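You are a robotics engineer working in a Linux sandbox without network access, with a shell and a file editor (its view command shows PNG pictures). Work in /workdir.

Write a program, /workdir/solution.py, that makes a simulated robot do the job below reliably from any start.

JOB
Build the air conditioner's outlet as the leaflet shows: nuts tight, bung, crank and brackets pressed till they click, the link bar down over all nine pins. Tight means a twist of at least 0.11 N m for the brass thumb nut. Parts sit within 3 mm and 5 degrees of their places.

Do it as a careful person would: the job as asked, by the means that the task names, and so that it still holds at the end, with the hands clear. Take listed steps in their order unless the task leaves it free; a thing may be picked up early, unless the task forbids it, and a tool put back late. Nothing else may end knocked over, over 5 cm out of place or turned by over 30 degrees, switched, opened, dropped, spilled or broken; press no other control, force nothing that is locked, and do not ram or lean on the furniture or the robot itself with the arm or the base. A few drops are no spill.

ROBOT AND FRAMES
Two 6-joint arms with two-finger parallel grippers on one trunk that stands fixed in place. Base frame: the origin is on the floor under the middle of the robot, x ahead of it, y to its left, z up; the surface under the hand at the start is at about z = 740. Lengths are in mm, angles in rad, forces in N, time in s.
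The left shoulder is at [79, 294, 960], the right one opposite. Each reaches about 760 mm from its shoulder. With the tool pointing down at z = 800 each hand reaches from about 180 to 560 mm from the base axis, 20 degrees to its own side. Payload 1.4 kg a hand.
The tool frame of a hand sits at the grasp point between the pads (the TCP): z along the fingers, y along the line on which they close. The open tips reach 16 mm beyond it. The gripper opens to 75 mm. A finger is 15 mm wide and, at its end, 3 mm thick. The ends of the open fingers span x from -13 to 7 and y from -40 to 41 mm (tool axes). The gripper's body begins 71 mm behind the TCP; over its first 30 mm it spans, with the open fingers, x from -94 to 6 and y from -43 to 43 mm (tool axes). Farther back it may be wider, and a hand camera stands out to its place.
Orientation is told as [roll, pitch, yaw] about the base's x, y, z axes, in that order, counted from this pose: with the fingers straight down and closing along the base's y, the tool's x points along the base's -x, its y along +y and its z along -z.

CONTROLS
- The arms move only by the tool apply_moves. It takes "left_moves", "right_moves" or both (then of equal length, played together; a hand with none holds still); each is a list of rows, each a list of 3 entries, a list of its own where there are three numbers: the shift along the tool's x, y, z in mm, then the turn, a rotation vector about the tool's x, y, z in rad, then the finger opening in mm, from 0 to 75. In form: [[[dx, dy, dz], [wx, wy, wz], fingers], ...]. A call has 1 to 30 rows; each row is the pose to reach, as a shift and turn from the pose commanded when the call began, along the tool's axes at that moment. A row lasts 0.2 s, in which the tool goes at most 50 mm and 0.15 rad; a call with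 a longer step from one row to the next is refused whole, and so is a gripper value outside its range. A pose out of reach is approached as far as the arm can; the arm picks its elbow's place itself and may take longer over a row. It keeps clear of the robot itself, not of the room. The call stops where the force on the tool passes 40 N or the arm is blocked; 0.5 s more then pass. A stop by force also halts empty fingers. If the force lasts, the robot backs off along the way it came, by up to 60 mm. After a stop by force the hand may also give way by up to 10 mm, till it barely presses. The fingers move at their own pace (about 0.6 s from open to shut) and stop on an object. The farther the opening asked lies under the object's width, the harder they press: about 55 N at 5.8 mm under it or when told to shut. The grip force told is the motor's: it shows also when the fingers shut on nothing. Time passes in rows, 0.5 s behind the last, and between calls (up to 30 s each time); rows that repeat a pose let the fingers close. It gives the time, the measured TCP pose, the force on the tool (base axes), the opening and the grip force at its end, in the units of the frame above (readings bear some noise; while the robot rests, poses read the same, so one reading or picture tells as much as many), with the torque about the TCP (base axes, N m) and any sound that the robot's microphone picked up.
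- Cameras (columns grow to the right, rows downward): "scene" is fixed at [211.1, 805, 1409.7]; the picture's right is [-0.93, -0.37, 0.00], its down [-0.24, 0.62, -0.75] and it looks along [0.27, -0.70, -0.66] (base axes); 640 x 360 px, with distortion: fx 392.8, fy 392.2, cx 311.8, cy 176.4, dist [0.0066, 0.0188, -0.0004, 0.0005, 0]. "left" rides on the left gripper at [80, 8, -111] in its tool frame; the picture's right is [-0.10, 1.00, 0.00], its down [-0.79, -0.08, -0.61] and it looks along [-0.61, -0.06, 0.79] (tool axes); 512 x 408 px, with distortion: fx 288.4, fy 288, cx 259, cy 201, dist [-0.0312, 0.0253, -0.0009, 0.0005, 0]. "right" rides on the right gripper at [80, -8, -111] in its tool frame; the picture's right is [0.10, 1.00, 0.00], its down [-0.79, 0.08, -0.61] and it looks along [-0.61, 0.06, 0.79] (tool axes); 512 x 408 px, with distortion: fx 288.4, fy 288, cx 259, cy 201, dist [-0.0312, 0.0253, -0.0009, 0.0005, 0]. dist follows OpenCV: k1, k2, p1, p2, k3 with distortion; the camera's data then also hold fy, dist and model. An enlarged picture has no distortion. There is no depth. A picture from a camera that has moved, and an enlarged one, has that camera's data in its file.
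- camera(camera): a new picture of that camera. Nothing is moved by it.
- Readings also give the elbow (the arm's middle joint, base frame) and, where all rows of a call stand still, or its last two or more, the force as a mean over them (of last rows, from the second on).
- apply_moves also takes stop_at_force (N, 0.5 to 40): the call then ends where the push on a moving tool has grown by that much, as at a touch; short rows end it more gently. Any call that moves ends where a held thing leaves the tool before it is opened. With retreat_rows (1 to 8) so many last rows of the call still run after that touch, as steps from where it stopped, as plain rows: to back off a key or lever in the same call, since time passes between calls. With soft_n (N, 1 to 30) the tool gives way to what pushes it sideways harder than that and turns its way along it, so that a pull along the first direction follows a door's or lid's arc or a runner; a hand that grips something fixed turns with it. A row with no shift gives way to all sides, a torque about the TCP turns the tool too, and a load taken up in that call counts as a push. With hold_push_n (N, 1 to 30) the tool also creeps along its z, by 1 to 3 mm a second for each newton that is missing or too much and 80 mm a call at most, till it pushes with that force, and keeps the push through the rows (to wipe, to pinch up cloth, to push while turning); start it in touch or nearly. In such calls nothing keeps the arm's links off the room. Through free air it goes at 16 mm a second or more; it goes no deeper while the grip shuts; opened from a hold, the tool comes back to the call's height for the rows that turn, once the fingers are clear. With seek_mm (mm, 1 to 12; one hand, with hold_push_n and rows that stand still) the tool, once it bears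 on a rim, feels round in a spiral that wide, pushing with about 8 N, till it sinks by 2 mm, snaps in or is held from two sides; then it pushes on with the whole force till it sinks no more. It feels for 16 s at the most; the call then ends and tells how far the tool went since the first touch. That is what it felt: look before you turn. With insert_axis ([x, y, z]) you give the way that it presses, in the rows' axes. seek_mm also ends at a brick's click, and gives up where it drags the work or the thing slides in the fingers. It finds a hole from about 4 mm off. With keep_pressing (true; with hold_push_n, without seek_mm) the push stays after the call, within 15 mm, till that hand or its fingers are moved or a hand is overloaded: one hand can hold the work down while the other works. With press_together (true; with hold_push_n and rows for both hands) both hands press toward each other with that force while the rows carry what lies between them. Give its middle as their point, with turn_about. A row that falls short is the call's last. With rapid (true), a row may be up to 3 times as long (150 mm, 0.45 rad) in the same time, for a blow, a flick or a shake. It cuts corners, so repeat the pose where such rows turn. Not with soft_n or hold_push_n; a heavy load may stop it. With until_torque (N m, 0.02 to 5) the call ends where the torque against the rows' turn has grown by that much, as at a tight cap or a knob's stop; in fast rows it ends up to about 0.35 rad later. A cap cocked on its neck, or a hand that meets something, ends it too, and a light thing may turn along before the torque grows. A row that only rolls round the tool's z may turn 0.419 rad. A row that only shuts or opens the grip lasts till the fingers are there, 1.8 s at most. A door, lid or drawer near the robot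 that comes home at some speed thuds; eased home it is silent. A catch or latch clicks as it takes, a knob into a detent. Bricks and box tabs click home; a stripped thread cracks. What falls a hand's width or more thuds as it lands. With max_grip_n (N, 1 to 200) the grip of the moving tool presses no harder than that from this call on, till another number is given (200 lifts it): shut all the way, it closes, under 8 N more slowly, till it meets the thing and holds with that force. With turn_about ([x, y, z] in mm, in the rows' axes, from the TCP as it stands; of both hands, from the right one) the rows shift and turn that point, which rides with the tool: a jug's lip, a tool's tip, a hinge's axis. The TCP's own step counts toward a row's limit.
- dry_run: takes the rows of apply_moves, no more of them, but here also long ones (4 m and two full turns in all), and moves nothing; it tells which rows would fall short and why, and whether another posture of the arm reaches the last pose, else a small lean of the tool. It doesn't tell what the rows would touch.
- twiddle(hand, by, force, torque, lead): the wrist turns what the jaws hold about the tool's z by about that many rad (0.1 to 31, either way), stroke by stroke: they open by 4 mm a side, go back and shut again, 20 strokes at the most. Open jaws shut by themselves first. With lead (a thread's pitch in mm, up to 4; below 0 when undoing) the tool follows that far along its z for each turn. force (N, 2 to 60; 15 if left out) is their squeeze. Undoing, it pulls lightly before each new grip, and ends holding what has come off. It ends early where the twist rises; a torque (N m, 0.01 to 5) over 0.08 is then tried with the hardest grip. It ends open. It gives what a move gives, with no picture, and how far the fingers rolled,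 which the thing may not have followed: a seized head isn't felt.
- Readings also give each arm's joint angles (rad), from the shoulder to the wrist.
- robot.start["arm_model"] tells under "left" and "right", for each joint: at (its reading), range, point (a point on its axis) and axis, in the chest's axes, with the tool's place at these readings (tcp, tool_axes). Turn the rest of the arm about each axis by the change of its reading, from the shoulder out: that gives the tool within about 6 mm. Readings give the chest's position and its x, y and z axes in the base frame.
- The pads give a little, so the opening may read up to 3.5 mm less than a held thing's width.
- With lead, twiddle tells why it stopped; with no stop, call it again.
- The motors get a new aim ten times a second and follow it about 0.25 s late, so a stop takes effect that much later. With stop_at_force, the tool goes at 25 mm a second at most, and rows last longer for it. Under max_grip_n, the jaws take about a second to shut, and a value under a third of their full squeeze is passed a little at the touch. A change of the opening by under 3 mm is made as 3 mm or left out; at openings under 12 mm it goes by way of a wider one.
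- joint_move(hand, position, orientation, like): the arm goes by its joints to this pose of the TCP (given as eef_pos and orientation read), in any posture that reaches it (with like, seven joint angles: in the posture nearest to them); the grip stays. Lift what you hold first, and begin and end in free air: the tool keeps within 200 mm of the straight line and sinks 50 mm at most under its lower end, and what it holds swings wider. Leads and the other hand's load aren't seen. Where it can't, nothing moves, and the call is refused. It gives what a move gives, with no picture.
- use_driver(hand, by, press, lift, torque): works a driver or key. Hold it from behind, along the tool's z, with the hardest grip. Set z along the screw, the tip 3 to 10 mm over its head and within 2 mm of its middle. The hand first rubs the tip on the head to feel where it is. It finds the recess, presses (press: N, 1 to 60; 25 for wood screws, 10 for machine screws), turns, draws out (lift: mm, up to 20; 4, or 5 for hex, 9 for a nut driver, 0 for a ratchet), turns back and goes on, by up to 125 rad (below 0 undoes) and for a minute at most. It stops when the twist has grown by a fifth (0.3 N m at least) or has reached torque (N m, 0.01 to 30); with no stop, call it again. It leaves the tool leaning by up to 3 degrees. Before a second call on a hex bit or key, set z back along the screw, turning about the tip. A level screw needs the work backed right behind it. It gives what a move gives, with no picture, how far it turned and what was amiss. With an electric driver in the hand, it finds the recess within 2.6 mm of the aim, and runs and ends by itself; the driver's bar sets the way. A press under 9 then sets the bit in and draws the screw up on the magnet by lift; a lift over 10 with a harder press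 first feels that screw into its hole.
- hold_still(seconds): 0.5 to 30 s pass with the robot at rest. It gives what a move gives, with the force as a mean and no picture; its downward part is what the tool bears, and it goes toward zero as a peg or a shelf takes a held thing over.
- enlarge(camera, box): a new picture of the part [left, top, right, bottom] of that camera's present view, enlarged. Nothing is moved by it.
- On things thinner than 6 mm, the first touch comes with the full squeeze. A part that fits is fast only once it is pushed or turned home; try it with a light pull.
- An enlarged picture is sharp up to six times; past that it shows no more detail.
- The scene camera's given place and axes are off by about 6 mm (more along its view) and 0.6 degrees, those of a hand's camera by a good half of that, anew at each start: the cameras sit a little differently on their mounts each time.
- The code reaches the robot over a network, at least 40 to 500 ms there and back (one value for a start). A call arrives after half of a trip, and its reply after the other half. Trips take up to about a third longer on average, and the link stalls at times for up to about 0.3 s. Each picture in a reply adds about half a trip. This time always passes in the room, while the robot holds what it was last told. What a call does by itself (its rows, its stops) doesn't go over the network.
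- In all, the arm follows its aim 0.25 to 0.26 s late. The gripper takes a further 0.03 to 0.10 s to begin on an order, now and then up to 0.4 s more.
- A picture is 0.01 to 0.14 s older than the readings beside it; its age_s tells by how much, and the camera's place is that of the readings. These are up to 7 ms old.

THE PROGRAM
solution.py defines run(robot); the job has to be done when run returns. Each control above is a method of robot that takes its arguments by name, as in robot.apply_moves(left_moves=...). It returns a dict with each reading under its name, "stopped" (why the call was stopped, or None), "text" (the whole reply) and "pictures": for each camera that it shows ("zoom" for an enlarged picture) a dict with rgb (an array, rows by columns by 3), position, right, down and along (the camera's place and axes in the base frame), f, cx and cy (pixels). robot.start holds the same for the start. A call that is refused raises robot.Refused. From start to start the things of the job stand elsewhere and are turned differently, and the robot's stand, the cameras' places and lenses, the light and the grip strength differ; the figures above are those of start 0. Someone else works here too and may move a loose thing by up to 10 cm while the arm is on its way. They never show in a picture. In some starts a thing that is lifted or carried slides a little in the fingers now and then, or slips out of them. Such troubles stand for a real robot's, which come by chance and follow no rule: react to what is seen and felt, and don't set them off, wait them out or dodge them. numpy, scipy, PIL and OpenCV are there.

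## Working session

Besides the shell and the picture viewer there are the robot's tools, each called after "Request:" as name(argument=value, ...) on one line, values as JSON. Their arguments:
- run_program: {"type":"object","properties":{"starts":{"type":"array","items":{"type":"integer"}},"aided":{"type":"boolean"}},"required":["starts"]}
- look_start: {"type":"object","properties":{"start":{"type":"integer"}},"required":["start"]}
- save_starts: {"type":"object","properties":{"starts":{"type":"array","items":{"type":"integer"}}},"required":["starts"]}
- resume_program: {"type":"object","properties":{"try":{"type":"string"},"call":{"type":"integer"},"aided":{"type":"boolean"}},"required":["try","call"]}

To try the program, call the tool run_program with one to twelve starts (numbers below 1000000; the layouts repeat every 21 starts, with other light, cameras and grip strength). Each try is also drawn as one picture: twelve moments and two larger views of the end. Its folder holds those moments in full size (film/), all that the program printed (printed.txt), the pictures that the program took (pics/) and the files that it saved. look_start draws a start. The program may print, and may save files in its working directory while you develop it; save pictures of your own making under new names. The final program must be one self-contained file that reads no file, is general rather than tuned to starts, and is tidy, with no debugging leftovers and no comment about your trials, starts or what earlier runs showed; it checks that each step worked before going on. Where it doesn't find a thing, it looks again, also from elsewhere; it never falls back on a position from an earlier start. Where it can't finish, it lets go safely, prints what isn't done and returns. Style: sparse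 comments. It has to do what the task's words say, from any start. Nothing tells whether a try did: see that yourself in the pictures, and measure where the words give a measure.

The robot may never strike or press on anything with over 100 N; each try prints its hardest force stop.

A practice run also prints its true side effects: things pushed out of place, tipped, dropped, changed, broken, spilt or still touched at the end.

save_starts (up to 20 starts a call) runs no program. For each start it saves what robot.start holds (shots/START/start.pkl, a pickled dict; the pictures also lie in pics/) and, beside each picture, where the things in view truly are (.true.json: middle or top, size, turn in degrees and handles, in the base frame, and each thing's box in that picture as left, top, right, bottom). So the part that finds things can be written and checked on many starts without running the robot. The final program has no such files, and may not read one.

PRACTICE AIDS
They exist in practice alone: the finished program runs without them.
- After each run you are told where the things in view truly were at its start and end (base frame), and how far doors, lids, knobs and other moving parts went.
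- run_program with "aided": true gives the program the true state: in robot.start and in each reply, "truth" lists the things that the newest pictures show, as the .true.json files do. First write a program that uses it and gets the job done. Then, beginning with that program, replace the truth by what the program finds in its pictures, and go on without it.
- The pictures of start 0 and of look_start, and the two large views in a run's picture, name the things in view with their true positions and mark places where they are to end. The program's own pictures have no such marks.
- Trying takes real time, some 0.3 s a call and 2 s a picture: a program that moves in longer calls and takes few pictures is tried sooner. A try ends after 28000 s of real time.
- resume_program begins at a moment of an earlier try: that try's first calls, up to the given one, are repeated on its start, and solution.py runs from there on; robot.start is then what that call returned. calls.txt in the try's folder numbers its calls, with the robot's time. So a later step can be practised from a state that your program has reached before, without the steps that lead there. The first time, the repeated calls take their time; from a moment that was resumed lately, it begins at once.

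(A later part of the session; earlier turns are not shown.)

```bash
cd /workdir; cat src/dbg.py lg.sh mk.sh; for s in 3 4 7 17 20; do echo "== $s"; grep -n "PRINT\|FIT \|FITTED" runs/025_start$s/out.txt | cut -c1-130 | awk '{printf "%s | ", $0} END {print ""}' | cut -c1-2600; done
```

```text
# ---- debug
import time as _time, traceback as _tb, pickle as _pk
np.set_printoptions(precision=1,suppress=True,linewidth=200)
_OUT=open('out.txt','w'); _N=dict(pic=0,t=0,call=0,job=None); _print=print
def say(*a): _print('%4.0f c%d'%(_N['t'],_N['call']),*a,file=_OUT,flush=True)
def print(*a): say('PRINT',*a); _print(*a)
def _p(T): return '%s y%.0f t%.0f'%(T[:3,3],heading(T)/DEG,tilt(T)/DEG)
def _wrap(cls,name,before=None,after=None):
    f=getattr(cls,name)
    def g(*a,**k):
        if before: before(*a,**k)
        r=f(*a,**k)
        if after: after(r,*a,**k)
        return r
    setattr(cls,name,g)
def _note(r,arm,reply):
    _N['t']=reply['time']; _N['call']+=reply is not arm.robot.start
    ex=[l[:150] for l in reply['text'].split('\n') if not l.startswith(('left_','right_','chest','time','left joints','right joints','stops so far','picture','Picture')) and reply is not arm.robot.start]
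    if ex or _N.get('press'): say('    !',arm.hand[0],'F',arm.force,'M',np.array(reply[arm.hand+'_ft_torque']).round(2).tolist(),'z%.1f'%arm.pose()[2,3],'w',arm.width,*ex)
_wrap(Arm,'note',None,_note)
class _TimeUp(BaseException): pass
def _look(v,arm,*a,**k):
    _N['pic']+=1; _N['call']+=1; v.n=_N['pic']; v.items=[]
    if v.n>_N.get('limit',900): raise _TimeUp()
_FITS=[]
_wrap(Arm,'look',None,_look)
def _snap(v):
    im=(255*(v.raw[:,:,::-1]/255.)**.75).astype(np.uint8)
    for uv,good in v.items:
        for p in uv[::2]: cv2.circle(im,tuple(np.round(p*8).astype(int)),5,(0,255,0) if good else (0,0,255),-1,cv2.LINE_AA,3)
    cv2.putText(im,str(v.n),(4,400),0,.6,(0,255,255),1); cv2.imwrite('v%03d.jpg'%v.n,im,[cv2.IMWRITE_JPEG_QUALITY,80])
def _see(f,S,v,t,least=.55,slip=None):
    if _N.get('quiet') or least==0: return
    T=v.T@inv(S.belief.mount(v.hand))@t.T if t.held else t.T
    _C=inv(v.T); _FITS.append(dict(n=v.n,kind=t.kind.name,held=t.held,C=_C@(v.T@inv(S.belief.mount(v.hand))@f.T if t.held else f.T),cam=v.T,mount=S.belief.mount(v.hand),hand=v.hand,opening=v.opening,score=f.score,amount=f.amount,good=f.good,
        screens=[(next((k.name for k in KINDS if k.shape is s),'beam'),_C@To) for s,To in (() if t.held else S.screens(v,t,T))]))
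    v.items.append((edge_points(t.kind.shape,v,T,screens=() if t.held else S.screens(v,t,T))[1],f.good)); _snap(v)
    say('    v%d'%v.n,'held' if t.held else 'see',t.kind.name,'%.2f/%d s%.0f'%(f.score,f.amount,f.surprise),f.update[2]/MM_DEG,'' if f.good else 'BAD')
_wrap(Scene,'see',None,_see)
def _study(r,S,V):
    _N['quiet']=0
    for t in S.things: say('  thing',t.kind.name,_p(t.T),'w%.2f'%t.worth)
_wrap(Scene,'study',lambda *a:_N.update(quiet=1),_study)
_wrap(Scene,'examine',None,lambda r,S,v,t:say('  examine',t.kind.name,r,_p(t.T),'w%.2f'%t.worth))
_wrap(Scene,'forget',lambda S,t:say('  forget',t.kind.name,_p(t.T)))
_wrap(Belief,'match_fingers',None,lambda r,B,h,V:say('fingers',h,r,B.x[B.part(h,B.MOUNT)]/MM_DEG))
_wrap(Job,'fit',lambda J,t:say('FIT',t.kind.name,t.seat[:3,3],'cpu%.0f'%_time.process_time()),lambda r,J,t:say('FITTED',t.kind.name,r,'base',_p(J.scene.base.T)))
_wrap(Job,'carry',lambda J,t,l:say(' carry',t.kind.name,l.hand,'w%.1f cost%.1f'%(l.width,l.cost),'from',_p(t.T@l.G),'to',_p(J.planner.world(l.site)@l.onto@l.G),l.site.anchor.kind.name if l.site.anchor else 'table'))
_wrap(Job,'place',lambda J,a,s,o:say(' place w',a.width,a.reply[a.hand+'_grip_force']),lambda r,J,a,s,o:say(' placed F',a.force))
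_wrap(Job,'pick',None,lambda r,J,a,t,l:say(' picked inhand',log(t.T@l.G)/MM_DEG))
_wrap(Arm,'trim',lambda a:say('      trim',(a.spun(a.read,a.ahead-a.lead)-a.sent)[:3,3],'%.1f'%(gap(a.read,a.sent)[1]/DEG)))
_wrap(Job,'read_seat',None,lambda r,J,a,t,g:say(' measure',t.kind.name,*([None] if r is None else (r[:3,3],Rotation.from_matrix(r[:3,:3]).as_euler('zyx',True)[::-1])),'ray',unit(apply(inv(J.scene.base.T)@a.pose(),(80,0,-111))-g[:3,3])*10,'base',J.scene.base.T[:2,3],'%.1f'%(heading(J.scene.base.T)/DEG)))
_wrap(Planner,'stroke',None,lambda r,*a:say(' stroke',r))
_wrap(Arm,'press',lambda *a:_N.update(press=1),lambda *a:_N.update(press=0))
_wrap(Job,'put_back',lambda *a:say(' put_back'))
_wrap(Job,'watch',None,lambda r,J,a,an,g,*_:say('     at',(a.pose()@a.held.T-g)[:3,3],Rotation.from_matrix((a.pose()@a.held.T@inv(g))[:3,:3]).as_rotvec()/DEG,'F',a.force))
_misfit=misfit
def misfit(k,T,g):
    r=_misfit(k,T,g); say('   misfit',np.array(r)); return r
_play=Arm.play
def _pl(a,poses,opening=None,**how):
    r=_play(a,poses,opening,**how)
    if 'until_torque' in how: say('   turn',how,r,len(poses),'F',a.force,'M',a.reply[a.hand+'_ft_torque'],'w',a.width,a.reply[a.hand+'_grip_force'],'yaw%.0f'%(heading(a.pose()@DOWN)/DEG))
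    return r
Arm.play=_pl
def run(robot):
    J=_N['job']=Job(robot)
    only=ONLY(robot.start) if 'ONLY' in globals() else None
    if only and isinstance(only[0],str): EXPERIMENT(J,only[0]); only=only[1:]
    if only:
        keep=[id(z) for i in only for z in STEPS[i][1]]; fit0=J.fit; J.fit=lambda t: fit0(t) if id(t.seat) in keep else True; J.recheck=(J.recheck if {4,5}<=set(only) else lambda k:True)
    fit1=J.fit; J.fit=lambda t: fit1(t) or t.kind in (BUNG,NUT,BRACKET)
    try: J.run()
    except _TimeUp: print('TIME UP')
    except Exception: say(_tb.format_exc()); _print(_tb.format_exc()[-300:])
    _pk.dump(_FITS,open('fits.pkl','wb')); say('scales',J.belief.x[84:]*100)
    say('END cpu%.0f'%_time.process_time())
_leg=Planner.leg
_wrap(Planner,'shortfall',lambda *a:_N.update(nodump=1),lambda r,*a:(say(' shortfall',r),_N.update(nodump=0)))
_wrap(Planner,'pull',None,lambda r,P,t,m:say(' pull',t.kind.name,len(m),r and (r[0],_p(r[1]),r[2])))
_wrap(Job,'drag',lambda *a:_N.update(press=1),lambda *a:_N.update(press=0))
_wrap(Job,'search',lambda J,k:J.scene.missing(k) and say(' search',k.name),None)
def _lg(P,thing,goal,spare=(),detours=True,give=0):
    r=_leg(P,thing,goal,spare,detours,give)
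    if r is None and detours and not _N.get('nodump'): _pk.dump((P.belief.x,[(t.kind.name,t.T,t.seat,t is thing) for t in P.scene.things],P.scene.bare,P.scene.strange,P.scene.outline,goal.T),open('nogrip%d.pkl'%_N['call'],'wb'))
    return r
Planner.leg=_lg
#!/bin/bash
# lg.sh run from_pattern nlines [exclude]
awk -v p="$2" 'f||$0~p{f=1;print}' /workdir/runs/$1/out.txt | grep -v "trim${4:+\\|$4}" | head -n $3 | sed 's/; the commanded.*//; s/(the readings.*//; s/  */ /g' | cut -c1-170
#!/bin/bash
# ./mk.sh "{start:[steps]}"  -> debug build
python - "$1" <<'P'
import pickle,sys
only=eval(sys.argv[1] or '{}')
tab=[(pickle.load(open(f'/workdir/shots/{s%21}/start.pkl','rb')),v) for s,v in only.items()]
tab=[(st['left_eef_pos']+st['right_eef_pos'],v) for st,v in tab]
src=''.join(open(f'/workdir/src/{f}.py').read() for f in ('kin see parts belief arm scene plan job dbg '+__import__('os').environ.get('X','')).split())
if tab: src+=f"\ndef ONLY(st):\n    d,v=min(((np.abs(np.array(p)-(list(st['left_eef_pos'])+list(st['right_eef_pos']))).max(),v) for p,v in {tab}),key=lambda x:x[0])\n    return v if d<12 else None\n"
open('/workdir/solution.py','w').write(src)
P
python -m pyflakes solution.py 2>/dev/null; python -c "import ast;ast.parse(open('/workdir/solution.py').read())"
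== 3
50:  86 c51 FIT bung [-20.   42.    5.6] cpu26 | 100: 172 c91 FITTED bung True base [574.1 -40.5 739.7] y-95 t0 | 101: 172 c91 FIT motor [158.   13.    3.9] cpu41 | 105: 178 c94 PRINT again: the motor is not where it seemed to be | 194: 317 c173 FITTED motor True base [577.  -39.7 739.6] y-95 t0 | 195: 317 c173 FIT nut [132.   13.   23.3] cpu65 | 343: 710 c351 FITTED nut True base [576.1 -44.7 739.7] y-95 t0 | 344: 710 c351 FIT nut [184.   13.   23.3] cpu76 | 488:1082 c519 FITTED nut True base [574.4 -45.5 739.7] y-95 t0 | 489:1082 c519 FIT crank [158.   13.   25.6] cpu93 | 581:1223 c605 FITTED crank True base [575.3 -46.5 739.6] y-95 t0 | 582:1223 c605 FIT vane [-65.  13.   5.] cpu116 | 618:1272 c634 FITTED vane True base [572.6 -46.3 739.6] y-95 t0 | 619:1272 c634 FIT vane [-105.   13.    5.] cpu127 | 657:1320 c665 FITTED vane True base [572.5 -46.7 739.6] y-95 t0 | 658:1320 c665 FIT vane [-145.   13.    5.] cpu136 | 843:1584 c808 PRINT again: the vane does not go in | 883:1629 c839 FITTED vane True base [573.  -45.  739.5] y-95 t0 | 884:1629 c839 FIT vane [-185.   13.    5.] cpu168 | 951:1726 c897 FITTED vane True base [573.6 -45.6 739.5] y-95 t0 | 952:1726 c897 FIT vane [95. 13.  5.] cpu187 | 964:1757 c915 PRINT again: the fingers did not close on the vane | 968:1760 c917 PRINT again: the vane is not where it seemed to be | 1060:1886 c993 FITTED vane True base [573.9 -46.1 739.5] y-95 t0 | 1061:1886 c993 FIT vane [55. 13.  5.] cpu207 | 1127:1990 c1054 FITTED vane True base [571.7 -47.4 739.5] y-95 t0 | 1128:1990 c1054 FIT vane [15. 13.  5.] cpu219 | 1142:2011 c1067 PRINT again: the vane is not where it seemed to be | 1158:2034 c1081 PRINT again: the vane is not where it seemed to be | 1226:2152 c1148 FITTED vane True base [572.9 -45.  739.5] y-95 t0 | 1227:2152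 c1148 FIT vane [-25.  13.   5.] cpu256 | 1276:2252 c1199 PRINT again: no vane is to be seen | 1325:2350 c1249 PRINT again: no vane is to be seen | 1374:2448 c1299 PRINT again: no vane is to be seen | 1423:2545 c1349 PRINT again: no vane is to be seen | 1472:2643 c1399 PRINT again: no vane is to be seen | 1521:2741 c1449 PRINT again: no vane is to be seen | 1570:2838 c1499 PRINT again: no vane is to be seen | 1619:2933 c1549 PRINT again: no vane is to be seen | 1668:3030 c1599 PRINT again: no vane is to be seen | 1669:3030 c1599 FITTED vane False base [574.  -45.2 739.5] y-95 t0 | 1670:3030 c1599 PRINT not done: vane | 1671:3030 c1599 PRINT not done: link bar | 1672:3030 c1599 PRINT not done: bracket | 1673:3030 c1599 PRINT not done: bracket | 1674:3030 c1599 PRINT not done: louvre | 
== 4
50:  91 c51 FIT bung [-20.   42.    5.6] cpu27 | 100: 166 c91 FITTED bung True base [548.3 -63.5 739.7] y91 t0 | 101: 166 c91 FIT motor [158.   13.    3.9] cpu31 | 156: 265 c143 FITTED motor True base [549.1 -63.  739.7] y91 t0 | 157: 265 c143 FIT nut [132.   13.   23.3] cpu44 | 311: 707 c348 FITTED nut True base [547.6 -61.5 739.6] y91 t0 | 312: 707 c348 FIT nut [184.   13.   23.3] cpu57 | 489:1108 c526 FITTED nut True base [549.2 -58.  739.6] y90 t0 | 490:1108 c526 FIT crank [158.   13.   25.6] cpu68 | 585:1288 c623 FITTED crank True base [548.2 -59.4 739.5] y90 t0 | 586:1288 c623 FIT vane [-65.  13.   5.] cpu100 | 622:1351 c655 FITTED vane True base [547.8 -58.7 739.5] y90 t0 | 623:1351 c655 FIT vane [-105.   13.    5.] cpu113 | 661:1410 c688 FITTED vane True base [548.4 -58.2 739.5] y90 t0 | 662:1410 c688 FIT vane [-145.   13.    5.] cpu124 | 702:1470 c723 FITTED vane True base [548.3 -59.3 739.5] y90 t0 | 703:1470 c723 FIT vane [-185.   13.    5.] cpu134 | 745:1545 c763 FITTED vane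 True base [548.5 -58.8 739.5] y90 t0 | 746:1545 c763 FIT vane [95. 13.  5.] cpu149 | 787:1597 c794 FITTED vane True base [547.9 -58.8 739.5] y90 t0 | 788:1597 c794 FIT vane [55. 13.  5.] cpu157 | 827:1653 c827 FITTED vane True base [547.3 -60.7 739.5] y89 t0 | 828:1653 c827 FIT vane [15. 13.  5.] cpu166 | 891:1768 c887 FITTED vane True base [548.  -58.9 739.5] y90 t0 | 892:1768 c887 FIT vane [-25.  13.   5.] cpu184 | 957:1884 c951 FITTED vane True base [548.  -58.5 739.5] y90 t0 | 1009:1918 c973 FIT link bar [-13.5  30.   60.8] cpu215 | 1057:1989 c1010 FITTED link bar True base [548.4 -58.  739.5] y90 t0 | 1058:1989 c1010 FIT bracket [-195.   -39.     4.7] cpu221 | 1111:2054 c1052 FITTED bracket True base [549.1 -57.2 739.5] y90 t0 | 1112:2054 c1052 FIT bracket [195.  -39.    4.7] cpu226 | 1223:2249 c1159 FITTED bracket True base [549.3 -57.  739.5] y90 t0 | 1224:2249 c1159 FIT louvre [  0.  -39.   26.9] cpu260 | 1236:2279 c1166 PRINT again: the arm was stopped | 1696:3204 c1578 PRINT again: the base does not lie as it did | 1789:3384 c1666 PRINT again: the base does not lie as it did | 1882:3567 c1754 PRINT again: the base does not lie as it did | 1914:3637 c1792 PRINT again: the base does not lie as it did | 1965:3720 c1838 FITTED louvre True base [516.9 -45.6 740. ] y92 t0 | 
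== 7
50:  88 c51 FIT bung [-20.   42.    5.6] cpu33 | 96: 180 c90 FITTED bung True base [565.3 -47.1 739.9] y-87 t0 | 97: 180 c90 FIT motor [158.   13.    3.9] cpu46 | 134: 235 c123 FITTED motor True base [567.4 -47.2 739.9] y-87 t0 | 135: 235 c123 FIT nut [132.   13.   23.3] cpu52 | 308: 652 c320 FITTED nut True base [565.5 -50.9 739.8] y-88 t0 | 309: 652 c320 FIT nut [184.   13.   23.3] cpu70 | 453:1011 c496 FITTED nut True base [563.2 -52.1 739.7] y-91 t0 | 454:1011 c496 FIT crank [158.   13.   25.6] cpu80 | 555:1167 c591 FITTED crank True base [563.2 -52.  739.7] y-91 t0 | 556:1167 c591 FIT vane [-65.  13.   5.] cpu107 | 595:1222 c623 FITTED vane True base [561.3 -50.3 739.6] y-90 t0 | 596:1222 c623 FIT vane [-105.   13.    5.] cpu117 | 644:1280 c661 FITTED vane True base [562.2 -50.5 739.6] y-90 t0 | 645:1280 c661 FIT vane [-145.   13.    5.] cpu130 | 680:1332 c690 FITTED vane True base [561.6 -50.1 739.6] y-90 t0 | 681:1332 c690 FIT vane [-185.   13.    5.] cpu141 | 715:1378 c718 FITTED vane True base [562.9 -49.9 739.5] y-90 t0 | 716:1378 c718 FIT vane [95. 13.  5.] cpu149 | 755:1448 c756 FITTED vane True base [561.3 -50.  739.5] y-90 t0 | 756:1448 c756 FIT vane [55. 13.  5.] cpu157 | 874:1638 c849 PRINT again: the vane does not go in | 882:1650 c854 PRINT again: the vane is not where it seemed to be | 917:1728 c882 PRINT again: the vane is not where it seemed to be | 954:1822 c915 PRINT again: the vane is not where it seemed to be | 977:1878 c934 PRINT again: the vane is not where it seemed to be | 1015:1962 c963 PRINT again: the vane is not where it seemed to be | 1187:2334 c1111 PRINT again: the vane is not where it seemed to be | 1217:2402 c1137 PRINT again: the vane is not where it seemed to be | 1290:2540 c1205 FITTED vane True base [560.3 -49.4 739.4] y-90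 t0 | 1291:2540 c1205 FIT vane [15. 13.  5.] cpu396 | 1366:2688 c1279 FITTED vane True base [560.2 -49.8 739.4] y-90 t0 | 1367:2688 c1279 FIT vane [-25.  13.   5.] cpu418 | 1430:2824 c1343 PRINT again: no grip reaches the vane and its place | 1447:2848 c1356 PRINT again: the vane is not where it seemed to be | 1454:2866 c1362 PRINT again: the vane is not where it seemed to be | 1518:3012 c1424 PRINT again: no grip reaches the vane and its place | 1529:3030 c1433 PRINT again: no grip reaches the vane and its place | 1540:3048 c1442 PRINT again: no grip reaches the vane and its place | 1551:3067 c1451 PRINT again: no grip reaches the vane and its place | 1563:3085 c1460 PRINT again: no grip reaches the vane and its place | 1574:3103 c1469 PRINT again: no grip reaches the vane and its place | 1575
== 17
50:  83 c51 FIT bung [-20.   42.    5.6] cpu27 | 54: 111 c53 PRINT again: the bung is not where it seemed to be | 156: 374 c158 PRINT again: the arm was stopped | 202: 433 c203 FITTED bung True base [576.7 109.  739.7] y-89 t0 | 203: 433 c203 FIT motor [158.   13.    3.9] cpu145 | 240: 484 c235 FITTED motor True base [572.3 110.6 739.7] y-89 t0 | 241: 484 c235 FIT nut [132.   13.   23.3] cpu151 | 404: 895 c452 FITTED nut True base [581.  107.9 739.6] y-94 t0 | 405: 895 c452 FIT nut [184.   13.   23.3] cpu163 | 552:1279 c645 FITTED nut True base [579.7 106.4 739.6] y-95 t0 | 553:1279 c645 FIT crank [158.   13.   25.6] cpu174 | 654:1429 c739 FITTED crank True base [579.1 105.2 739.5] y-95 t0 | 655:1429 c739 FIT vane [-65.  13.   5.] cpu204 | 692:1476 c768 FITTED vane True base [580.3 105.4 739.5] y-95 t0 | 693:1476 c768 FIT vane [-105.   13.    5.] cpu214 | 732:1524 c800 FITTED vane True base [580.  106.5 739.5] y-95 t0 | 733:1524 c800 FIT vane [-145.   13.    5.] cpu223 | 774:1575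 c835 FITTED vane True base [580.6 107.4 739.5] y-95 t0 | 775:1575 c835 FIT vane [-185.   13.    5.] cpu232 | 810:1620 c863 FITTED vane True base [581.5 107.7 739.5] y-95 t0 | 811:1620 c863 FIT vane [95. 13.  5.] cpu239 | 847:1668 c894 FITTED vane True base [575.7 104.5 739.5] y-95 t0 | 848:1668 c894 FIT vane [55. 13.  5.] cpu247 | 918:1761 c953 FITTED vane True base [577.1 105.  739.5] y-95 t0 | 919:1761 c953 FIT vane [15. 13.  5.] cpu265 | 963:1812 c990 PRINT again: the arm was stopped on its way | 964:1812 c990 PRINT again: no camera gets near enough | 965:1812 c990 PRINT again: no camera gets near enough | 966:1812 c990 PRINT again: no camera gets near enough | 967:1812 c990 PRINT again: no camera gets near enough | 968:1812 c990 PRINT again: no camera gets near enough | 969:1812 c990 PRINT again: no camera gets near enough | 970:1812 c990 PRINT again: no camera gets near enough | 971:1812 c990 PRINT again: no camera gets near enough | 972:1812 c990 FITTED vane False base [586.8 106.3 739.5] y-95 t0 | 973:1812 c990 PRINT not done: vane | 974:1812 c990 PRINT not done: vane | 975:1812 c990 PRINT not done: link bar | 976:1812 c990 PRINT not done: bracket | 977:1812 c990 PRINT not done: bracket | 978:1812 c990 PRINT not done: louvre | 
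== 20
49:  98 c51 FIT bung [-20.   42.    5.6] cpu26 | 131: 309 c136 FITTED bung True base [530.2  95.1 739.6] y-90 t0 | 132: 309 c136 FIT motor [158.   13.    3.9] cpu67 | 174: 378 c171 FITTED motor True base [531.4  95.7 739.6] y-90 t0 | 175: 378 c171 FIT nut [132.   13.   23.3] cpu76 | 338: 847 c381 FITTED nut True base [526.5  94.2 739.6] y-91 t0 | 339: 847 c381 FIT nut [184.   13.   23.3] cpu89 | 478:1245 c554 FITTED nut True base [523.5  95.3 739.6] y-92 t0 | 479:1245 c554 FIT crank [158.   13.   25.6] cpu99 | 550:1352 c617 FITTED crank True base [523.7  94.2 739.6] y-92 t0 | 551:1352 c617 FIT vane [-65.  13.   5.] cpu111 | 573:1399 c635 PRINT again: the vane is not where it seemed to be | 619:1465 c669 FITTED vane True base [524.1  96.7 739.4] y-92 t0 | 620:1465 c669 FIT vane [-105.   13.    5.] cpu147 | 669:1530 c705 FITTED vane True base [524.2  97.5 739.4] y-92 t0 | 670:1530 c705 FIT vane [-145.   13.    5.] cpu158 | 705:1584 c735 FITTED vane True base [524.3  97.8 739.4] y-92 t0 | 706:1584 c735 FIT vane [-185.   13.    5.] cpu165 | 751:1648 c772 FITTED vane True base [525.4  98.8 739.3] y-92 t0 | 752:1648 c772 FIT vane [95. 13.  5.] cpu177 | 791:1703 c802 FITTED vane True base [524.   96.2 739.3] y-92 t0 | 792:1703 c802 FIT vane [55. 13.  5.] cpu185 | 827:1759 c831 FITTED vane True base [524.2  96.5 739.3] y-92 t0 | 828:1759 c831 FIT vane [15. 13.  5.] cpu194 | 899:1883 c896 FITTED vane True base [523.2  96.2 739.3] y-92 t0 | 900:1883 c896 FIT vane [-25.  13.   5.] cpu207 | 919:1922 c912 PRINT again: the vane is not where it seemed to be | 951:1984 c937 PRINT again: the vane is not where it seemed to be | 1021:2129 c1002 PRINT again: the vane is not where it seemed to be | 1073:2236 c1052 PRINT again: no vane is to be seen | 1141:2383 c1114 PRINT again: the vane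 is not where it seemed to be | 1151:2399 c1119 PRINT again: the vane is not where it seemed to be | 1208:2518 c1171 PRINT again: no vane is to be seen | 1265:2644 c1223 PRINT again: no vane is to be seen | 1337:2806 c1292 PRINT again: the vane is not where it seemed to be | 1338:2806 c1292 FITTED vane False base [523.3  97.4 739.2] y-92 t0 | 1339:2806 c1292 PRINT not done: vane | 1340:2806 c1292 PRINT not done: link bar | 1341:2806 c1292 PRINT not done: bracket | 1342:2806 c1292 PRINT not done: bracket | 1343:2806 c1292 PRINT not done: louvre | 
```

```bash
cd /workdir; cat src/scene.py src/arm.py
```

```text
# ---------------------------------------------------------------- finding things

GRID_X, GRID_Y, CELL = np.arange(60, 1000, 4.0), np.arange(-720, 800, 4.0), 4.0
Blob = collections.namedtuple('Blob', 'p mm patch middle known')


def colours(view, white):
    hue, sat, val = cv2.split(cv2.cvtColor((view.img / white).astype(np.float32), cv2.COLOR_RGB2HSV))
    hue = (hue + 30) % 360 - 30
    out = np.zeros(hue.shape, np.uint8)
    out[(sat < 0.1) | (sat < 0.25) & (hue > 15) & (hue < 105)] = PALE
    out[(hue >= 105) & (hue < 180) & (sat >= 0.1) & (sat < 0.4)] = MAT
    out[(val < 0.3) & (out != MAT) | (val < 0.23)] = DARK
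    out[(hue > 17) & (hue < 40) & (sat > 0.3) & (val > 0.2)] = WOOD
    for colour, lo, hi, least in ((BRASS, 34, 62, 0.6), (ORANGE, 15, 28, 0.65), (ORANGE, 15, 26, 0.55), (RED, -15, 15, 0.5),
                                  (BLUE, 200, 230, 0.45)):
        out[(hue >= lo) & (hue < hi) & (sat > least) & (val > 0.06)] = colour
    # Brass that mirrors wood is as red as wood in the shade.
    _, patch = cv2.connectedComponents(((out == BRASS) | (hue >= 27) & (hue < 34) & (sat > 0.75) & (val > 0.06)).astype(np.uint8))
    share = np.bincount(patch.ravel(), (out == BRASS).ravel()) / np.maximum(np.bincount(patch.ravel()), 1)
    out[share[patch] > 0.2] = BRASS
    return out


def plan_view(views, masks, z):
    """For each cell of the plane at height z, the share of the pictures whose mask covers it."""
    pts = np.stack(np.meshgrid(GRID_X, GRID_Y, [z], indexing='ij'), -1)[:, :, 0]
    share, weight = np.zeros((2,) + pts.shape[:2], np.float32)
    for view, mask in zip(views, masks):
        local = apply(inv(view.T), pts)
        uv = view.pixels(local)
        w = view.free(uv) * (local[..., 2] > 30) * (100 / np.linalg.norm(local, axis=2)) ** 3
        share += w * sample(mask.astype(np.float32), uv)
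        weight += w
    return share / (weight + 1e-5)


def oblongs(share, length, width, most):
    """Places and headings at which an oblong of that size stands out."""
    n = int(math.hypot(length, width) / 2 / CELL) + 7
    x, y = np.meshgrid(*[np.arange(-n, n + 1) * CELL] * 2, indexing='ij')
    yaws = np.arange(0, math.pi, min(5 * DEG, width / length))
    worth = []
    for a in yaws:
        out = np.maximum(np.abs(x * math.cos(a) + y * math.sin(a)) - length / 2,
                         np.abs(y * math.cos(a) - x * math.sin(a)) - width / 2)
        inside, ring = out < 0, (out > 4) & (out < 22)
        worth.append(cv2.filter2D(share, -1, inside / inside.sum() - ring / ring.sum(), borderType=cv2.BORDER_CONSTANT))
    which, worth = np.argmax(worth, 0), np.max(worth, 0)
    peaks = np.argwhere((worth == cv2.dilate(worth, disc(12))) & (worth > 0.25))
    peaks = sorted(map(tuple, peaks), key=lambda p: -worth[p])[:most]
    return [shift(GRID_X[i], GRID_Y[j]) @ rot_z(yaws[which[i, j]]) for i, j in peaks]


def level_pivot(kind, T):
    return pose(kind.middle, T[:3, :3].T)


class Scene:
    """What lies where, as far as the pictures have shown it."""

    def __init__(self, belief):
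        self.belief, self.things, self.white, self.base = belief, [], {}, None
        self.bare, self.strange = np.zeros((2, len(GRID_X), len(GRID_Y)), bool)
        self.outline = oblong(GRID_X[0], GRID_X[-1], GRID_Y[0], GRID_Y[-1])
        self.mistaken = []

    def all(self, kind):
        return [t for t in self.things if t.kind is kind]

    def loose(self, kind):
        return [t for t in self.all(kind) if t.seat is None and not t.held]

    def missing(self, kind):
        return len(self.all(kind)) < kind.count

    def forget(self, thing):
        self.belief.forget(thing)
        if thing in self.things:
            self.things.remove(thing)

    def standing(self, but=None):
        for thing in self.things:
            if thing.seat is not None and thing is not but:
                thing.T = self.base.T @ thing.seat
        return [t for t in self.things if not t.held and t is not but]

    def paint(self, view):
        if view.colours is None:
            white = self.white.get(view.hand)
            view.colours = colours(view, np.percentile(view.img[~view.blocked], 93, axis=0) if white is None else white)
        return view.colours

    def screens(self, view, thing, T):
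        """The other things that may hide some of this one."""
        found = [(BEAM, np.eye(4))] * bool(min(view.T[0, 3], T[0, 3]) < 200)
        tool = view.T @ inv(self.belief.mount(view.hand))
        ray = apply(T, thing.kind.middle) - view.T[:3, 3]
        for other in self.standing(thing) + [t for t in [view.load] if t and t.held and t is not thing]:
            To = tool @ other.T if other.held else other.T
            d = apply(To, other.kind.middle) - view.T[:3, 3]
            beside = np.linalg.norm(d - ray * np.clip(d @ ray / (ray @ ray), 0, 1))
            if beside < other.kind.radius + thing.kind.radius and other.kind is not LEAFLET:
                found.append((other.kind.shape, To))
        return found

    def weigh(self, view, thing):
        view.T = self.belief.camera(view)
        self.paint(view)
        found = self.belief.match(view, thing, () if thing.held else self.screens(view, thing, thing.T))
        found.shown = found.amount > 8
        found.worth = found.score if found.shown and found.surprise < 60 else -1.0
        return found

    def see(self, view, thing, least=0.55, slip=None):
        """Refines the thing's pose on this picture, if it shows there about as expected or has slipped that far."""
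        found = self.weigh(view, thing)
        if slip and found.worth < (0.7 if thing.held else 0.85):
            origin = np.zeros(3) if thing.held else None
            with self.belief.trial():
                self.belief.loosen(thing, slip, origin)
                wider = self.weigh(view, thing)
            # The farther a held part is to have moved, the more of its edges must speak for that.
            gain = (1.12 + 0.03 * wider.surprise + 0.01 * np.linalg.norm(wider.update[2][3:]) / DEG) * thing.held
            if wider.worth > max(found.worth + 0.1, least, 0.6) and wider.worth * wider.amount > gain * found.worth * found.amount:
                self.belief.loosen(thing, slip, origin)
                found = wider
        found.good = found.worth >= least
        if found.good:
            self.belief.accept(view, found)
        return found

    def find_large(self, kind, views, least=0.4, fallen=None):
        """Finds such a thing where it belongs, or where it has fallen onto something of that height."""
        thing = (self.all(kind) + [Thing(kind)])[0]
        masks = []
        for view in views:
            view.T = self.belief.camera(view)
            mask = (self.paint(view) == kind.colour) & self.telling(view, kind.colour)
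            for other in self.standing(thing):
                if other.kind.colour == kind.colour and (other.kind is not LEAFLET or kind is not BASE):
                    mask &= ~silhouette(other.kind.shape.solids, view, other.T, 3)
            masks.append(mask)
        aloft = kind in (BAR, LOUVRE)
        rest = TABLE + (15 * aloft if fallen is None else fallen)
        length, width = (420, 130) if kind is LEAFLET else (kind.high - kind.low)[:2]
        share = plan_view(views, masks, rest + (0 if kind is LEAFLET else min(kind.high[2], 15) / 2))
        if kind is LEAFLET:
            share = cv2.morphologyEx(share, cv2.MORPH_CLOSE, disc(4))
        places = oblongs(share, length, width, 3)
        laid = [t.T for t in self.all(BAR) + self.all(LOUVRE)]
        if kind is RACK and laid:
            between = shift(*np.mean(laid, 0)[:2, 3]) @ rot_z(heading(laid[0]))
            places = [T for T in places if gap(T, between)[0] < 110] + [between]
        spread = (25, 25, 2, 2, 2, 4) if kind is LEAFLET else (14, 4, 5, 1.5, 1, 2) if aloft else (20, 20, 1.5, 0.5, 0.5, 4)
        spread, best = (spread if fallen is None else (14, 6, 7, 10, 4, 3)), None
        for place in places:
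            for flip in range(360 // kind.turn % 2 + 1):
                T = raised(place, rest) @ rot_z(flip * math.pi) @ shift(y=-width / 2 * (kind is LEAFLET))
                if thing.T is not None and kind.turn == 360 and T[:3, 0] @ thing.T[:3, 0] < 0 and not aloft:
                    continue
                shown = sorted(views, key=lambda v: -silhouette(kind.shape.solids, v, T)[~v.blocked].sum())[:2]
                candidate, agree, amount = Thing(kind), 0.0, 0.0
                with self.belief.trial():
                    self.belief.put(candidate, T, spread, T)
                    for view in shown:
                        found = self.belief.match(view, candidate, self.screens(view, thing, T))
                        agree, amount = agree + found.score * found.amount, amount + found.amount
                        if found.score > 0.5:
                            self.belief.accept(view, found)
                if agree / (amount + 10) > least:
                    least, best = agree / (amount + 10), candidate.T
            if least > 0.8:
                break
        if best is None:
            return None
        if aloft or kind is LEAFLET:
            self.belief.put(thing, best, (6, 4, 4, 1.5, 1, 1.5), best)
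        else:
            self.belief.put(thing, shift(*best[:2, 3], TABLE) @ rot_z(heading(best)), (10, 10, 0.2, 0.05, 0.05, 2))
        if thing not in self.things:
            self.things.append(thing)
        thing.worth = least
        return thing

    def beneath(self, p):
        """The things that parts can rest on, each with how far p lies within its outline."""
        boards = [t for t in self.things if t.kind in BOARDS]
        return [(t, (t.kind.high - np.abs(apply(inv(t.T), p)))[:2].min()) for t in boards]

    def floors(self, p):
        """The heights that a part near p may rest at, each with the height of the surface around it."""
        found, covered = [], False
        for thing, inside in self.beneath(p):
            x, y, _ = apply(inv(thing.T), p)
            top = TABLE + BOARDS[thing.kind]
            covered |= inside > 15
            if inside > -15:
                found.append((top, top))
                found += [(TABLE + z, top) for hx, hy, r, z in HOLLOWS.get(thing.kind, ())
                          if math.hypot(x - hx, y - hy) < r + 14]
        return found + [(TABLE, TABLE)] * (not covered)

    def borne(self, p, surface):
        """Whether a surface of that height lies open under p."""
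        boards = self.beneath(p)
        if surface == TABLE:
            return all(inside < 0 for _, inside in boards)
        return any(inside > -4 for _, inside in boards)

    def inside(self, p):
        return cv2.pointPolygonTest(np.float32(self.outline), (float(p[0]), float(p[1])), True)

    def table(self):
        cells = np.zeros(self.bare.shape, np.uint8)
        cv2.fillConvexPoly(cells, np.int32((self.outline - (GRID_X[0], GRID_Y[0])) / CELL)[:, ::-1], 1)
        return cv2.erode(cells, disc(1)) > 0

    def telling(self, view, colour):
        """The pixels at which a part of that colour would stand out."""
        mask = ~view.blocked
        if colour in (PALE, DARK):
            p = view.on_plane(np.stack(np.meshgrid(np.arange(view.w), np.arange(view.h)), -1), TABLE)
            if colour == PALE:
                mask &= sample(np.pad(self.table(), 1).astype(np.uint8), (p[..., 1::-1] - (GRID_Y[0], GRID_X[0])) / CELL + 1) > 0
            mask &= ~silhouette(BEAM.solids, view, np.eye(4), view.f[0] / 30)
        return mask

    def blobs(self, view, colour, but=None):
        """Patches of that colour, of a part's size, that no known thing accounts for."""
        paint, known = self.paint(view), self.telling(view, colour)
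        for other in self.standing(but):
            if other.kind.colour == colour:
                known &= ~silhouette(other.kind.shape.solids, view, other.T, view.f[0] / (25 if other.kind is LEAFLET else 110))
        mask = ((paint == colour) & known).astype(np.uint8)
        if colour == PALE:
            mask = cv2.morphologyEx(mask, cv2.MORPH_OPEN, disc(1 + view.f[0] / 700))
        mask = cv2.morphologyEx(mask, cv2.MORPH_CLOSE, disc(view.f[0] / 280))
        n, index, stats, middles = cv2.connectedComponentsWithStats(mask)
        found = []
        for i in np.flatnonzero(stats[1:, 4] > 20) + 1:
            p = view.on_plane(middles[i], TABLE + (35 if colour == DARK else 10))
            mm = apply(inv(view.T), p)[2] / view.f[0]
            near = mm * view.f[0] < 650 and self.inside(p) > -20 and shoulder_distance(nearest_hand(p), p) < 780
            if near and 70 < stats[i, 4] * mm * mm < 3500 and stats[i, 2:4].max() * mm < 100:
                away = cv2.distanceTransform((index != i).astype(np.uint8), cv2.DIST_L2, 3)
                ground = [MAT] + [t.kind.colour for t, inside in self.beneath(p) if inside > -40 and t.kind.colour != colour]
                around = (away > 3) & (away < 4 + 8 / mm) & known
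                if around.any() and np.isin(paint[around], ground).mean() > 0.3:
                    found.append(Blob(p, mm, index == i, middles[i], known))
        return found

    def identify(self, view, kind, blob, thing=None, leaning=False):
        """The pose of such a part that best explains the patch."""
        cut, uv = view.window(blob.middle, 1.5 * kind.radius / blob.mm, 56)
        target = sample(blob.patch.astype(np.float32), uv) > 0.5
        known = view.free(uv, 0) & (sample(blob.known.astype(np.float32), uv) > 0.5)
        well = silhouette([[apply(t.T, t.kind.shape.well)] for t in self.all(PARTS_BLOCK)], cut, np.eye(4))

        def centre(mask):
            return np.argwhere(mask).mean(0)[::-1] if mask.any() else vec(28, 28)

        def overlap(T, surface):
            mask = silhouette(kind.shape.solids, cut, T, floor=surface)
            if well.any():
                mask |= silhouette(kind.shape.solids, cut, T) & well
            mask &= known
            return (mask & target).sum() / max((mask | target).sum(), 1), centre(mask)

        def guess(rest, yaw, floor, surface):
            z = floor + apply(rest, kind.middle)[2]
            T = shift(*view.on_plane(blob.middle, z)[:2], floor) @ rot_z(yaw * DEG) @ rest
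            T = pose(cut.on_plane(aim, z) - cut.on_plane(overlap(T, surface)[1], z)) @ T
            bonus = 0.1 * min(blob.mm + 0.2, 1) * (rest[2, 2] > 0.99 and kind not in (CRANK, BRACKET))
            bonus -= 0.12 * (not leaning and not self.borne(apply(T, kind.middle), surface))
            return overlap(T, surface)[0] + bonus, bonus, T, (rest, yaw, floor, surface)

        aim = centre(target)
        guesses = [guess(rest, yaw, *floor) for rest in kind.rests + kind.leanings * leaning
                   for floor in self.floors(view.on_plane(blob.middle, TABLE + 8 + apply(rest, kind.middle)[2]))
                   for yaw in range(0, (kind.turn or 1) if abs(rest[2, 2]) > 0.99 else 360, 20)]
        guesses.sort(key=lambda g: -g[0])
< truncated lines 285-319 >
...       view.T = self.belief.camera(view)
        for colour in sorted({k.colour for k in SMALL if self.missing(k)}):
            patches = [(view, blob) for view in views for blob in self.blobs(view, colour)]
            finds = []
            for view, blob in sorted(patches, key=lambda vb: vb[1].mm):
                if any(f.worth > 1.3 and (silhouette(k.shape.solids, view, f.T) & blob.patch).sum() > 0.3 * blob.patch.sum()
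                       for k, f in finds):
                    continue
                for kind in (k for k in SMALL if k.colour == colour and self.missing(k)):
                    found = self.identify(view, kind, blob, leaning=leaning)
                    if found and found.score > 0.5 and self.inside(found.T[:3, 3]) > -8:
                        found.worth -= 0.002 * max(gap(found.T, self.base.T)[0] - 520, 0)
                        finds += [(kind, found)] * bool(found.worth > 0.9)
            for kind, found in sorted(finds, key=lambda kf: -kf[1].worth):
                thing = Thing(kind, found.T)
                mistaken = [p for k, p in self.mistaken if k is kind and np.linalg.norm(thing.middle() - p) < 0.8 * kind.radius + 8]
                if self.missing(kind) and not self.taken(kind, found.T) and found.worth > min(0.9 + 0.2 * len(mistaken), 1.3):
                    thing.worth = found.worth
                    self.things.append(thing)

    def gone(self, view, thing):
        """Whether the picture shows the thing's place without it."""
        mask = silhouette(thing.kind.shape.solids, view, thing.T)
        whole, (u, v) = mask.sum(), view.project(thing.middle())
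        if not (0 < u < view.w and 0 < v < view.h and whole > 40):
            return False
        mask &= ~view.blocked
        for shape, T in self.screens(view, thing, thing.T):
            if T[2, 3] + shape.corners[:, 2].max() > TABLE + 26:
                mask &= ~silhouette(shape.solids[1:] if shape is BASE.shape else shape.solids, view, T)
        near = silhouette(thing.kind.shape.solids, view, thing.T, view.f[0] / 30 * (thing.kind in SMALL))
        return mask.sum() > 0.7 * whole and (near & (self.paint(view) == thing.kind.colour)).sum() < 0.2 * whole

    def review(self, view):
        """Brings the scene up to date with one wide picture."""
        for board in [t for t in self.things if t.kind in (BASE, VANE_BLOCK, PARTS_BLOCK)]:
            if (silhouette(board.kind.shape.solids[:1], view, board.T) & ~view.blocked).sum() > 6000:
                self.see(view, board, 0.7)
        for thing in [t for kind in SMALL for t in self.loose(kind) if self.gone(view, t)]:
            self.forget(thing)
        self.find_small([view])

    def examine(self, view, thing):
        """Finds out anew, from a close picture, how a small part lies; its worth tells how plain that is."""
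        kind = thing.kind
        blobs = [b for b in self.blobs(view, kind.colour, thing) if np.linalg.norm((b.p - thing.middle())[:2]) < kind.radius + 25]
        finds = []
        for leaning in (False, True):
            if all(f.worth < 1.35 for f in finds):
                for found in [f for f in (self.identify(view, kind, b, thing, leaning) for b in blobs) if f]:
                    found.worth -= 0.06 * leaning
                    finds += [found] * bool(found.worth > 0.95 and not self.taken(kind, found.T, thing))
        spin = 4 if kind.turn or abs(thing.T[2, 2]) < 0.9 else 0.1
        ways, least, worth = [(thing.T, (6, 6, 1.5, 2, 2, 1.5 * spin), 0.0)], 0.62 if kind is MOTOR else 0.72, 0.0
        if finds:
            found = max(finds, key=lambda f: f.worth - 0.01 * gap(f.T, thing.T)[0])
            turn = found.T @ inv(found.rest)
            flat = shift(*turn[:2, 3], found.floor) @ rot_z(heading(turn)) @ found.rest
            stands = found.rest[2, 2] > 0.99
            spin, least, worth = 0.1 if stands and not kind.turn else 4, 0.55, found.worth
            ways = [(found.T, (4, 4, 5, 8, 8, spin), 0.0)]
            if any(found.rest is rest for rest in kind.rests):
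                ways.append((flat, (4, 4, 0.4, 0.4, 0.4, spin) if stands else (4, 4, 0.7, 1.5, 1.5, spin), 0.07))
        if kind is MOTOR:
            ways += [(T @ rot_z(math.pi), *rest) for T, *rest in ways]
        scores = []
        for T, spread, bonus in ways:
            with self.belief.trial():
                self.belief.put(thing, T, spread)
                scores.append(self.see(view, thing, 0).score + bonus)
        T, spread, at_rest = ways[np.argmax(scores)]
        self.belief.put(thing, T, spread)
        thing.worth = worth if at_rest else min(worth, 1.0)
        return self.see(view, thing, least).good

    def study(self, views):
        """Makes what it can of a set of pictures."""
        for view in views:
            if self.base is None:
                self.base = self.find_large(BASE, [view], 0.75)
                if self.base:
                    self.see(view, self.base)
        if self.base is None:
            return
        plates = {v: silhouette(BASE.shape.solids[:1], v, self.base.T) for v in views}
        for view in sorted(views, key=lambda v: -plates[v].sum()):
            view.T = self.belief.camera(view)
            plate = silhouette(BASE.shape.solids[:1], view, self.base.T) & ~view.blocked
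            if plate.sum() > 2500 and self.see(view, self.base, 0.8).good and view.hand not in self.white:
                plate = silhouette(BASE.shape.solids[:1], view, self.base.T) & ~view.blocked
                self.white[view.hand] = np.percentile(view.img[plate], 70, axis=0)
            view.colours = None
        self.bare |= plan_view(views, [self.paint(v) == MAT for v in views], TABLE) > 0.6
        cells = np.argwhere(cv2.morphologyEx(self.bare.astype(np.uint8), cv2.MORPH_OPEN, disc(3)))
        if len(cells):
            self.outline = cv2.boxPoints(cv2.minAreaRect(np.float32(cells * CELL + (GRID_X[0], GRID_Y[0]))))
        for kind in (LOUVRE, BAR, VANE_BLOCK, PARTS_BLOCK, RACK, LEAFLET):
            if not self.all(kind) and self.find_large(kind, views):
                for view in views:
                    self.see(view, self.all(kind)[0], 0.7)
        covered = plan_view(views, [~np.isin(self.paint(v), (MAT, DARK, 0)) for v in views], TABLE + 8) > 0.8
        self.find_small(views)
        covered = covered.astype(np.uint8)
        for thing in self.standing():
            cells = (apply(thing.T, thing.kind.shape.corners)[:, :2] - (GRID_X[0], GRID_Y[0])) / CELL
            hull = cv2.convexHull(np.int32(cells[:, ::-1]))
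            cv2.fillConvexPoly(covered, hull, 0)
            cv2.polylines(covered, [hull], True, 0, 12)
        self.strange |= (cv2.morphologyEx(covered, cv2.MORPH_OPEN, disc(4)) > 0) & self.table()


# ---------------------------------------------------------------- one arm

STIFFNESS = vec(300, 420, 380, 14, 13, 10.2)
SCATTER = np.diag((vec(0.6, 0.6, 0.9, 0.25, 0.25, 0.25) * MM_DEG) ** 2)
PLAY, NEAR_ENOUGH = 0.0025, 0.0007


class Arm:
    """Moves one hand to true poses and takes its pictures.

    The first joint has play: read and sent tell where its link stands, and its motor is led by that much."""

    def __init__(self, robot, hand, belief):
        self.robot, self.hand, self.belief = robot, hand, belief
        self.clicked = self.dropped = False
        self.link = read_joints(hand, robot.start)[0]
        self.note(robot.start)
        self.sent, self.lead, self.doubt = self.read, self.ahead, 2 * SCATTER
        self.opening = 75.0
        self.held = None

    def note(self, reply):
        self.reply = reply
        self.clicked |= 'snap' in reply['text']
        self.dropped |= 'left the tool' in reply['text']
        read, self.q = read_pose(self.hand, reply), read_joints(self.hand, reply)
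        motor = joints(self.hand, read)[0]
        self.q[0] = self.link = np.clip(self.link, motor - PLAY, motor + PLAY)
        self.ahead = motor - self.link
        self.read = self.spun(read, -self.ahead)
        self.width = reply[self.hand + '_opening']
        self.force = vec(*reply[self.hand + '_force'])

    def spun(self, T, angle):
        return about(root(self.hand), vec(0, 0, 0, 0, 0, angle)) @ T

    def pose(self):
        return self.read @ self.belief.error(self.hand, self.q)

    def aim(self, T):
        """The pose to command so that the hand truly comes to T."""
        q = self.q
        for _ in range(4):
            R = T @ inv(self.belief.error(self.hand, q))
            q = joints(self.hand, R)
        return R

    def play(self, poses, opening=None, **how):
        """Commands these poses, a row each; says whether the hand got through them."""
        if opening is not None:
            self.opening = float(min(max(opening, 0), 75))
        poses = [T for A, B in zip([self.sent] + poses, poses) for T in between(A, B, 45, 0.14)]
        for chunk in (poses[i:i + 30] for i in range(0, len(poses), 30)):
            origin, steps, link = self.spun(self.sent, self.lead), [], self.link
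            self.lead = 0.0
            for T, turn in zip(chunk, joints(self.hand, np.array(chunk))[:, 0]):
                if abs(turn - link) > NEAR_ENOUGH:
                    if (turn - link) * self.lead < 0:
                        self.link = link
                    self.lead, link = math.copysign(PLAY, turn - link), turn
                steps.append(log(inv(origin) @ self.spun(T, self.lead)))
            for a, b in zip(steps, steps[1:]):
                turn = np.linalg.norm(b[3:])
                if turn > 2 and a[3:] @ b[3:] < 0:
                    b[3:] *= 1 - 2 * math.pi / turn
            rows = [[s[:3].tolist(), s[3:].tolist(), self.opening] for s in steps]
            self.note(self.robot.apply_moves(**{self.hand + '_moves': rows}, **how))
            if self.reply['stopped'] or 'out of reach' in self.reply['text']:
                self.sent, self.lead, self.doubt = self.read, self.ahead, 4 * SCATTER
                return not self.reply['stopped'] and gap(self.read, chunk[-1])[0] < 3
            J = carried(np.eye(3), self.sent[:3, 3], chunk[-1][:3, 3])
            self.sent, self.doubt = chunk[-1], J @ self.doubt @ J.T + 0.02 * SCATTER
        return True

    def trim(self):
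        """Rows count from the last command, which isn't told; a hand at rest in free air shows it."""
        read = self.spun(self.read, self.ahead - self.lead)
        miss = np.concatenate([(read - self.sent)[:3, 3], log(read @ inv(self.sent))[3:]])
        if miss @ np.linalg.solve(self.doubt + SCATTER, miss) > 50:
            self.doubt = self.doubt + np.outer(miss, miss)
        gain = self.doubt @ np.linalg.inv(self.doubt + SCATTER)
        self.sent = about(self.sent[:3, 3], gain @ miss) @ self.sent
        self.doubt = self.doubt - gain @ self.doubt

    def stir(self, T, rows):
        """Rows that barely move: the motors close in on their aim only while it changes."""
        return [raised(T, 0.1 * (i % 2)) for i in range(rows, 0, -1)][1:] + [T] if rows else []

    def line(self, T, step=25.0, stir=0, opening=None, **how):
        B = self.aim(T)
        return self.play(between(self.sent, B, step, step / 150) + self.stir(B, stir), opening, **how)

    def swing(self, qs, stir=0, opening=None):
        """Goes by the joints through the postures qs."""
        poses, qa = [], joints(self.hand, self.sent)
        for qb in qs:
            far, turn = np.max([gap(forward(self.hand, qa + (qb - qa) * t), forward(self.hand, qa + (qb - qa) * (t + 0.1)))
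                                for t in np.arange(10) / 10], 0)
            n = int(max(far / 4.0, turn / 0.0135)) + 1
            poses += [forward(self.hand, qa + (qb - qa) * (i + 1) / n) for i in range(n)]
            qa = qb
        return not poses or self.play(poses + self.stir(poses[-1], stir), opening)

    def fingers(self, opening, rows=1, **how):
        return self.play([self.sent] * rows, opening, **how)

    def leverage(self, q, point):
        """The joints' torques for a push of one newton straight down at the point."""
        _, points, axes = joint_lines(self.hand, q)
        return -np.cross(axes, point - points)[:, 2] / 1000

    def press(self, point, most, travel):
        """Pushes straight down at the point, ever harder, till a snap is heard. Joints and links give
        way aslant, so each joint is led on by as much as it will yield."""
        rest, flex = self.sent, self.belief.flex(self.hand)
        torque = self.leverage(joints(self.hand, rest), point)
        local = apply(inv(self.pose()), point)
        drive, sunk, push = 0.0, 0.0, max(self.force[2], 0)

        def lean(wanted):
            nonlocal drive, push
            drive += 0.6 * (wanted - push)
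            ok = self.swing([joints(self.hand, raised(rest, -sunk)) + torque * (drive / STIFFNESS + wanted * flex)])
            push = max(self.force[2], 0)
            return ok

        for _ in range(30):
            if self.clicked or push > most or not lean(min(push + 6, most + 2)):
                break
            true = forward(self.hand, joints(self.hand, self.read) - torque * push * flex)
            sunk = np.clip(apply(rest, local)[2] - apply(true, local)[2], 0, travel)
        if not self.reply['stopped']:
            for _ in range(6):
                if push > 3.5:
                    lean(max(push - 15, 0) * 0.8)
        return self.clicked

    def sees(self, p):
        local = apply(inv(self.pose() @ self.belief.mount(self.hand)), p)
        return 60 < local[2] < 260 and (np.abs(local[:2]) < vec(0.65, 0.5) * local[2]).all()

    def look(self, points=None, most=5.0):
        """A picture; with points, one enlarged as far as they all stay in it."""
        zoom = 1.0
        if points is not None:
            local = apply(inv(self.pose() @ self.belief.mount(self.hand)), points)
            uv = np.clip(local[:, :2] / np.maximum(local[:, 2:], 20) * self.lens[0] + self.lens[1], 0, self.lens[2])
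            zoom = min(most, (self.lens[2] / (np.ptp(uv, axis=0) + 1)).min())
        if zoom < 1.25:
            picture = self.robot.camera(camera=self.hand)['pictures'][self.hand]
        else:
            half = self.lens[2] / 2 / zoom
            middle = np.clip((uv.min(0) + uv.max(0)) / 2, half, self.lens[2] - half)
            box = np.concatenate([middle - half, middle + half]).tolist()
            picture = self.robot.enlarge(camera=self.hand, box=box)['pictures']['zoom']
        view = View(picture, self.belief.mount(self.hand))
        view.hand, view.q, view.read, view.opening, view.load = self.hand, self.q, self.read, self.width, self.held
        view.blocked = silhouette(gripper_solids(self.width), view, np.eye(4), 2 + zoom)
        self.belief.move_to(self.hand, self.q)
        view.T = self.belief.camera(view)
        return view

    @property
    def lens(self):
        picture = self.robot.start['pictures'][self.hand]
        return picture['f'], vec(picture['cx'], picture['cy']), vec(*picture['rgb'].shape[1::-1])
```

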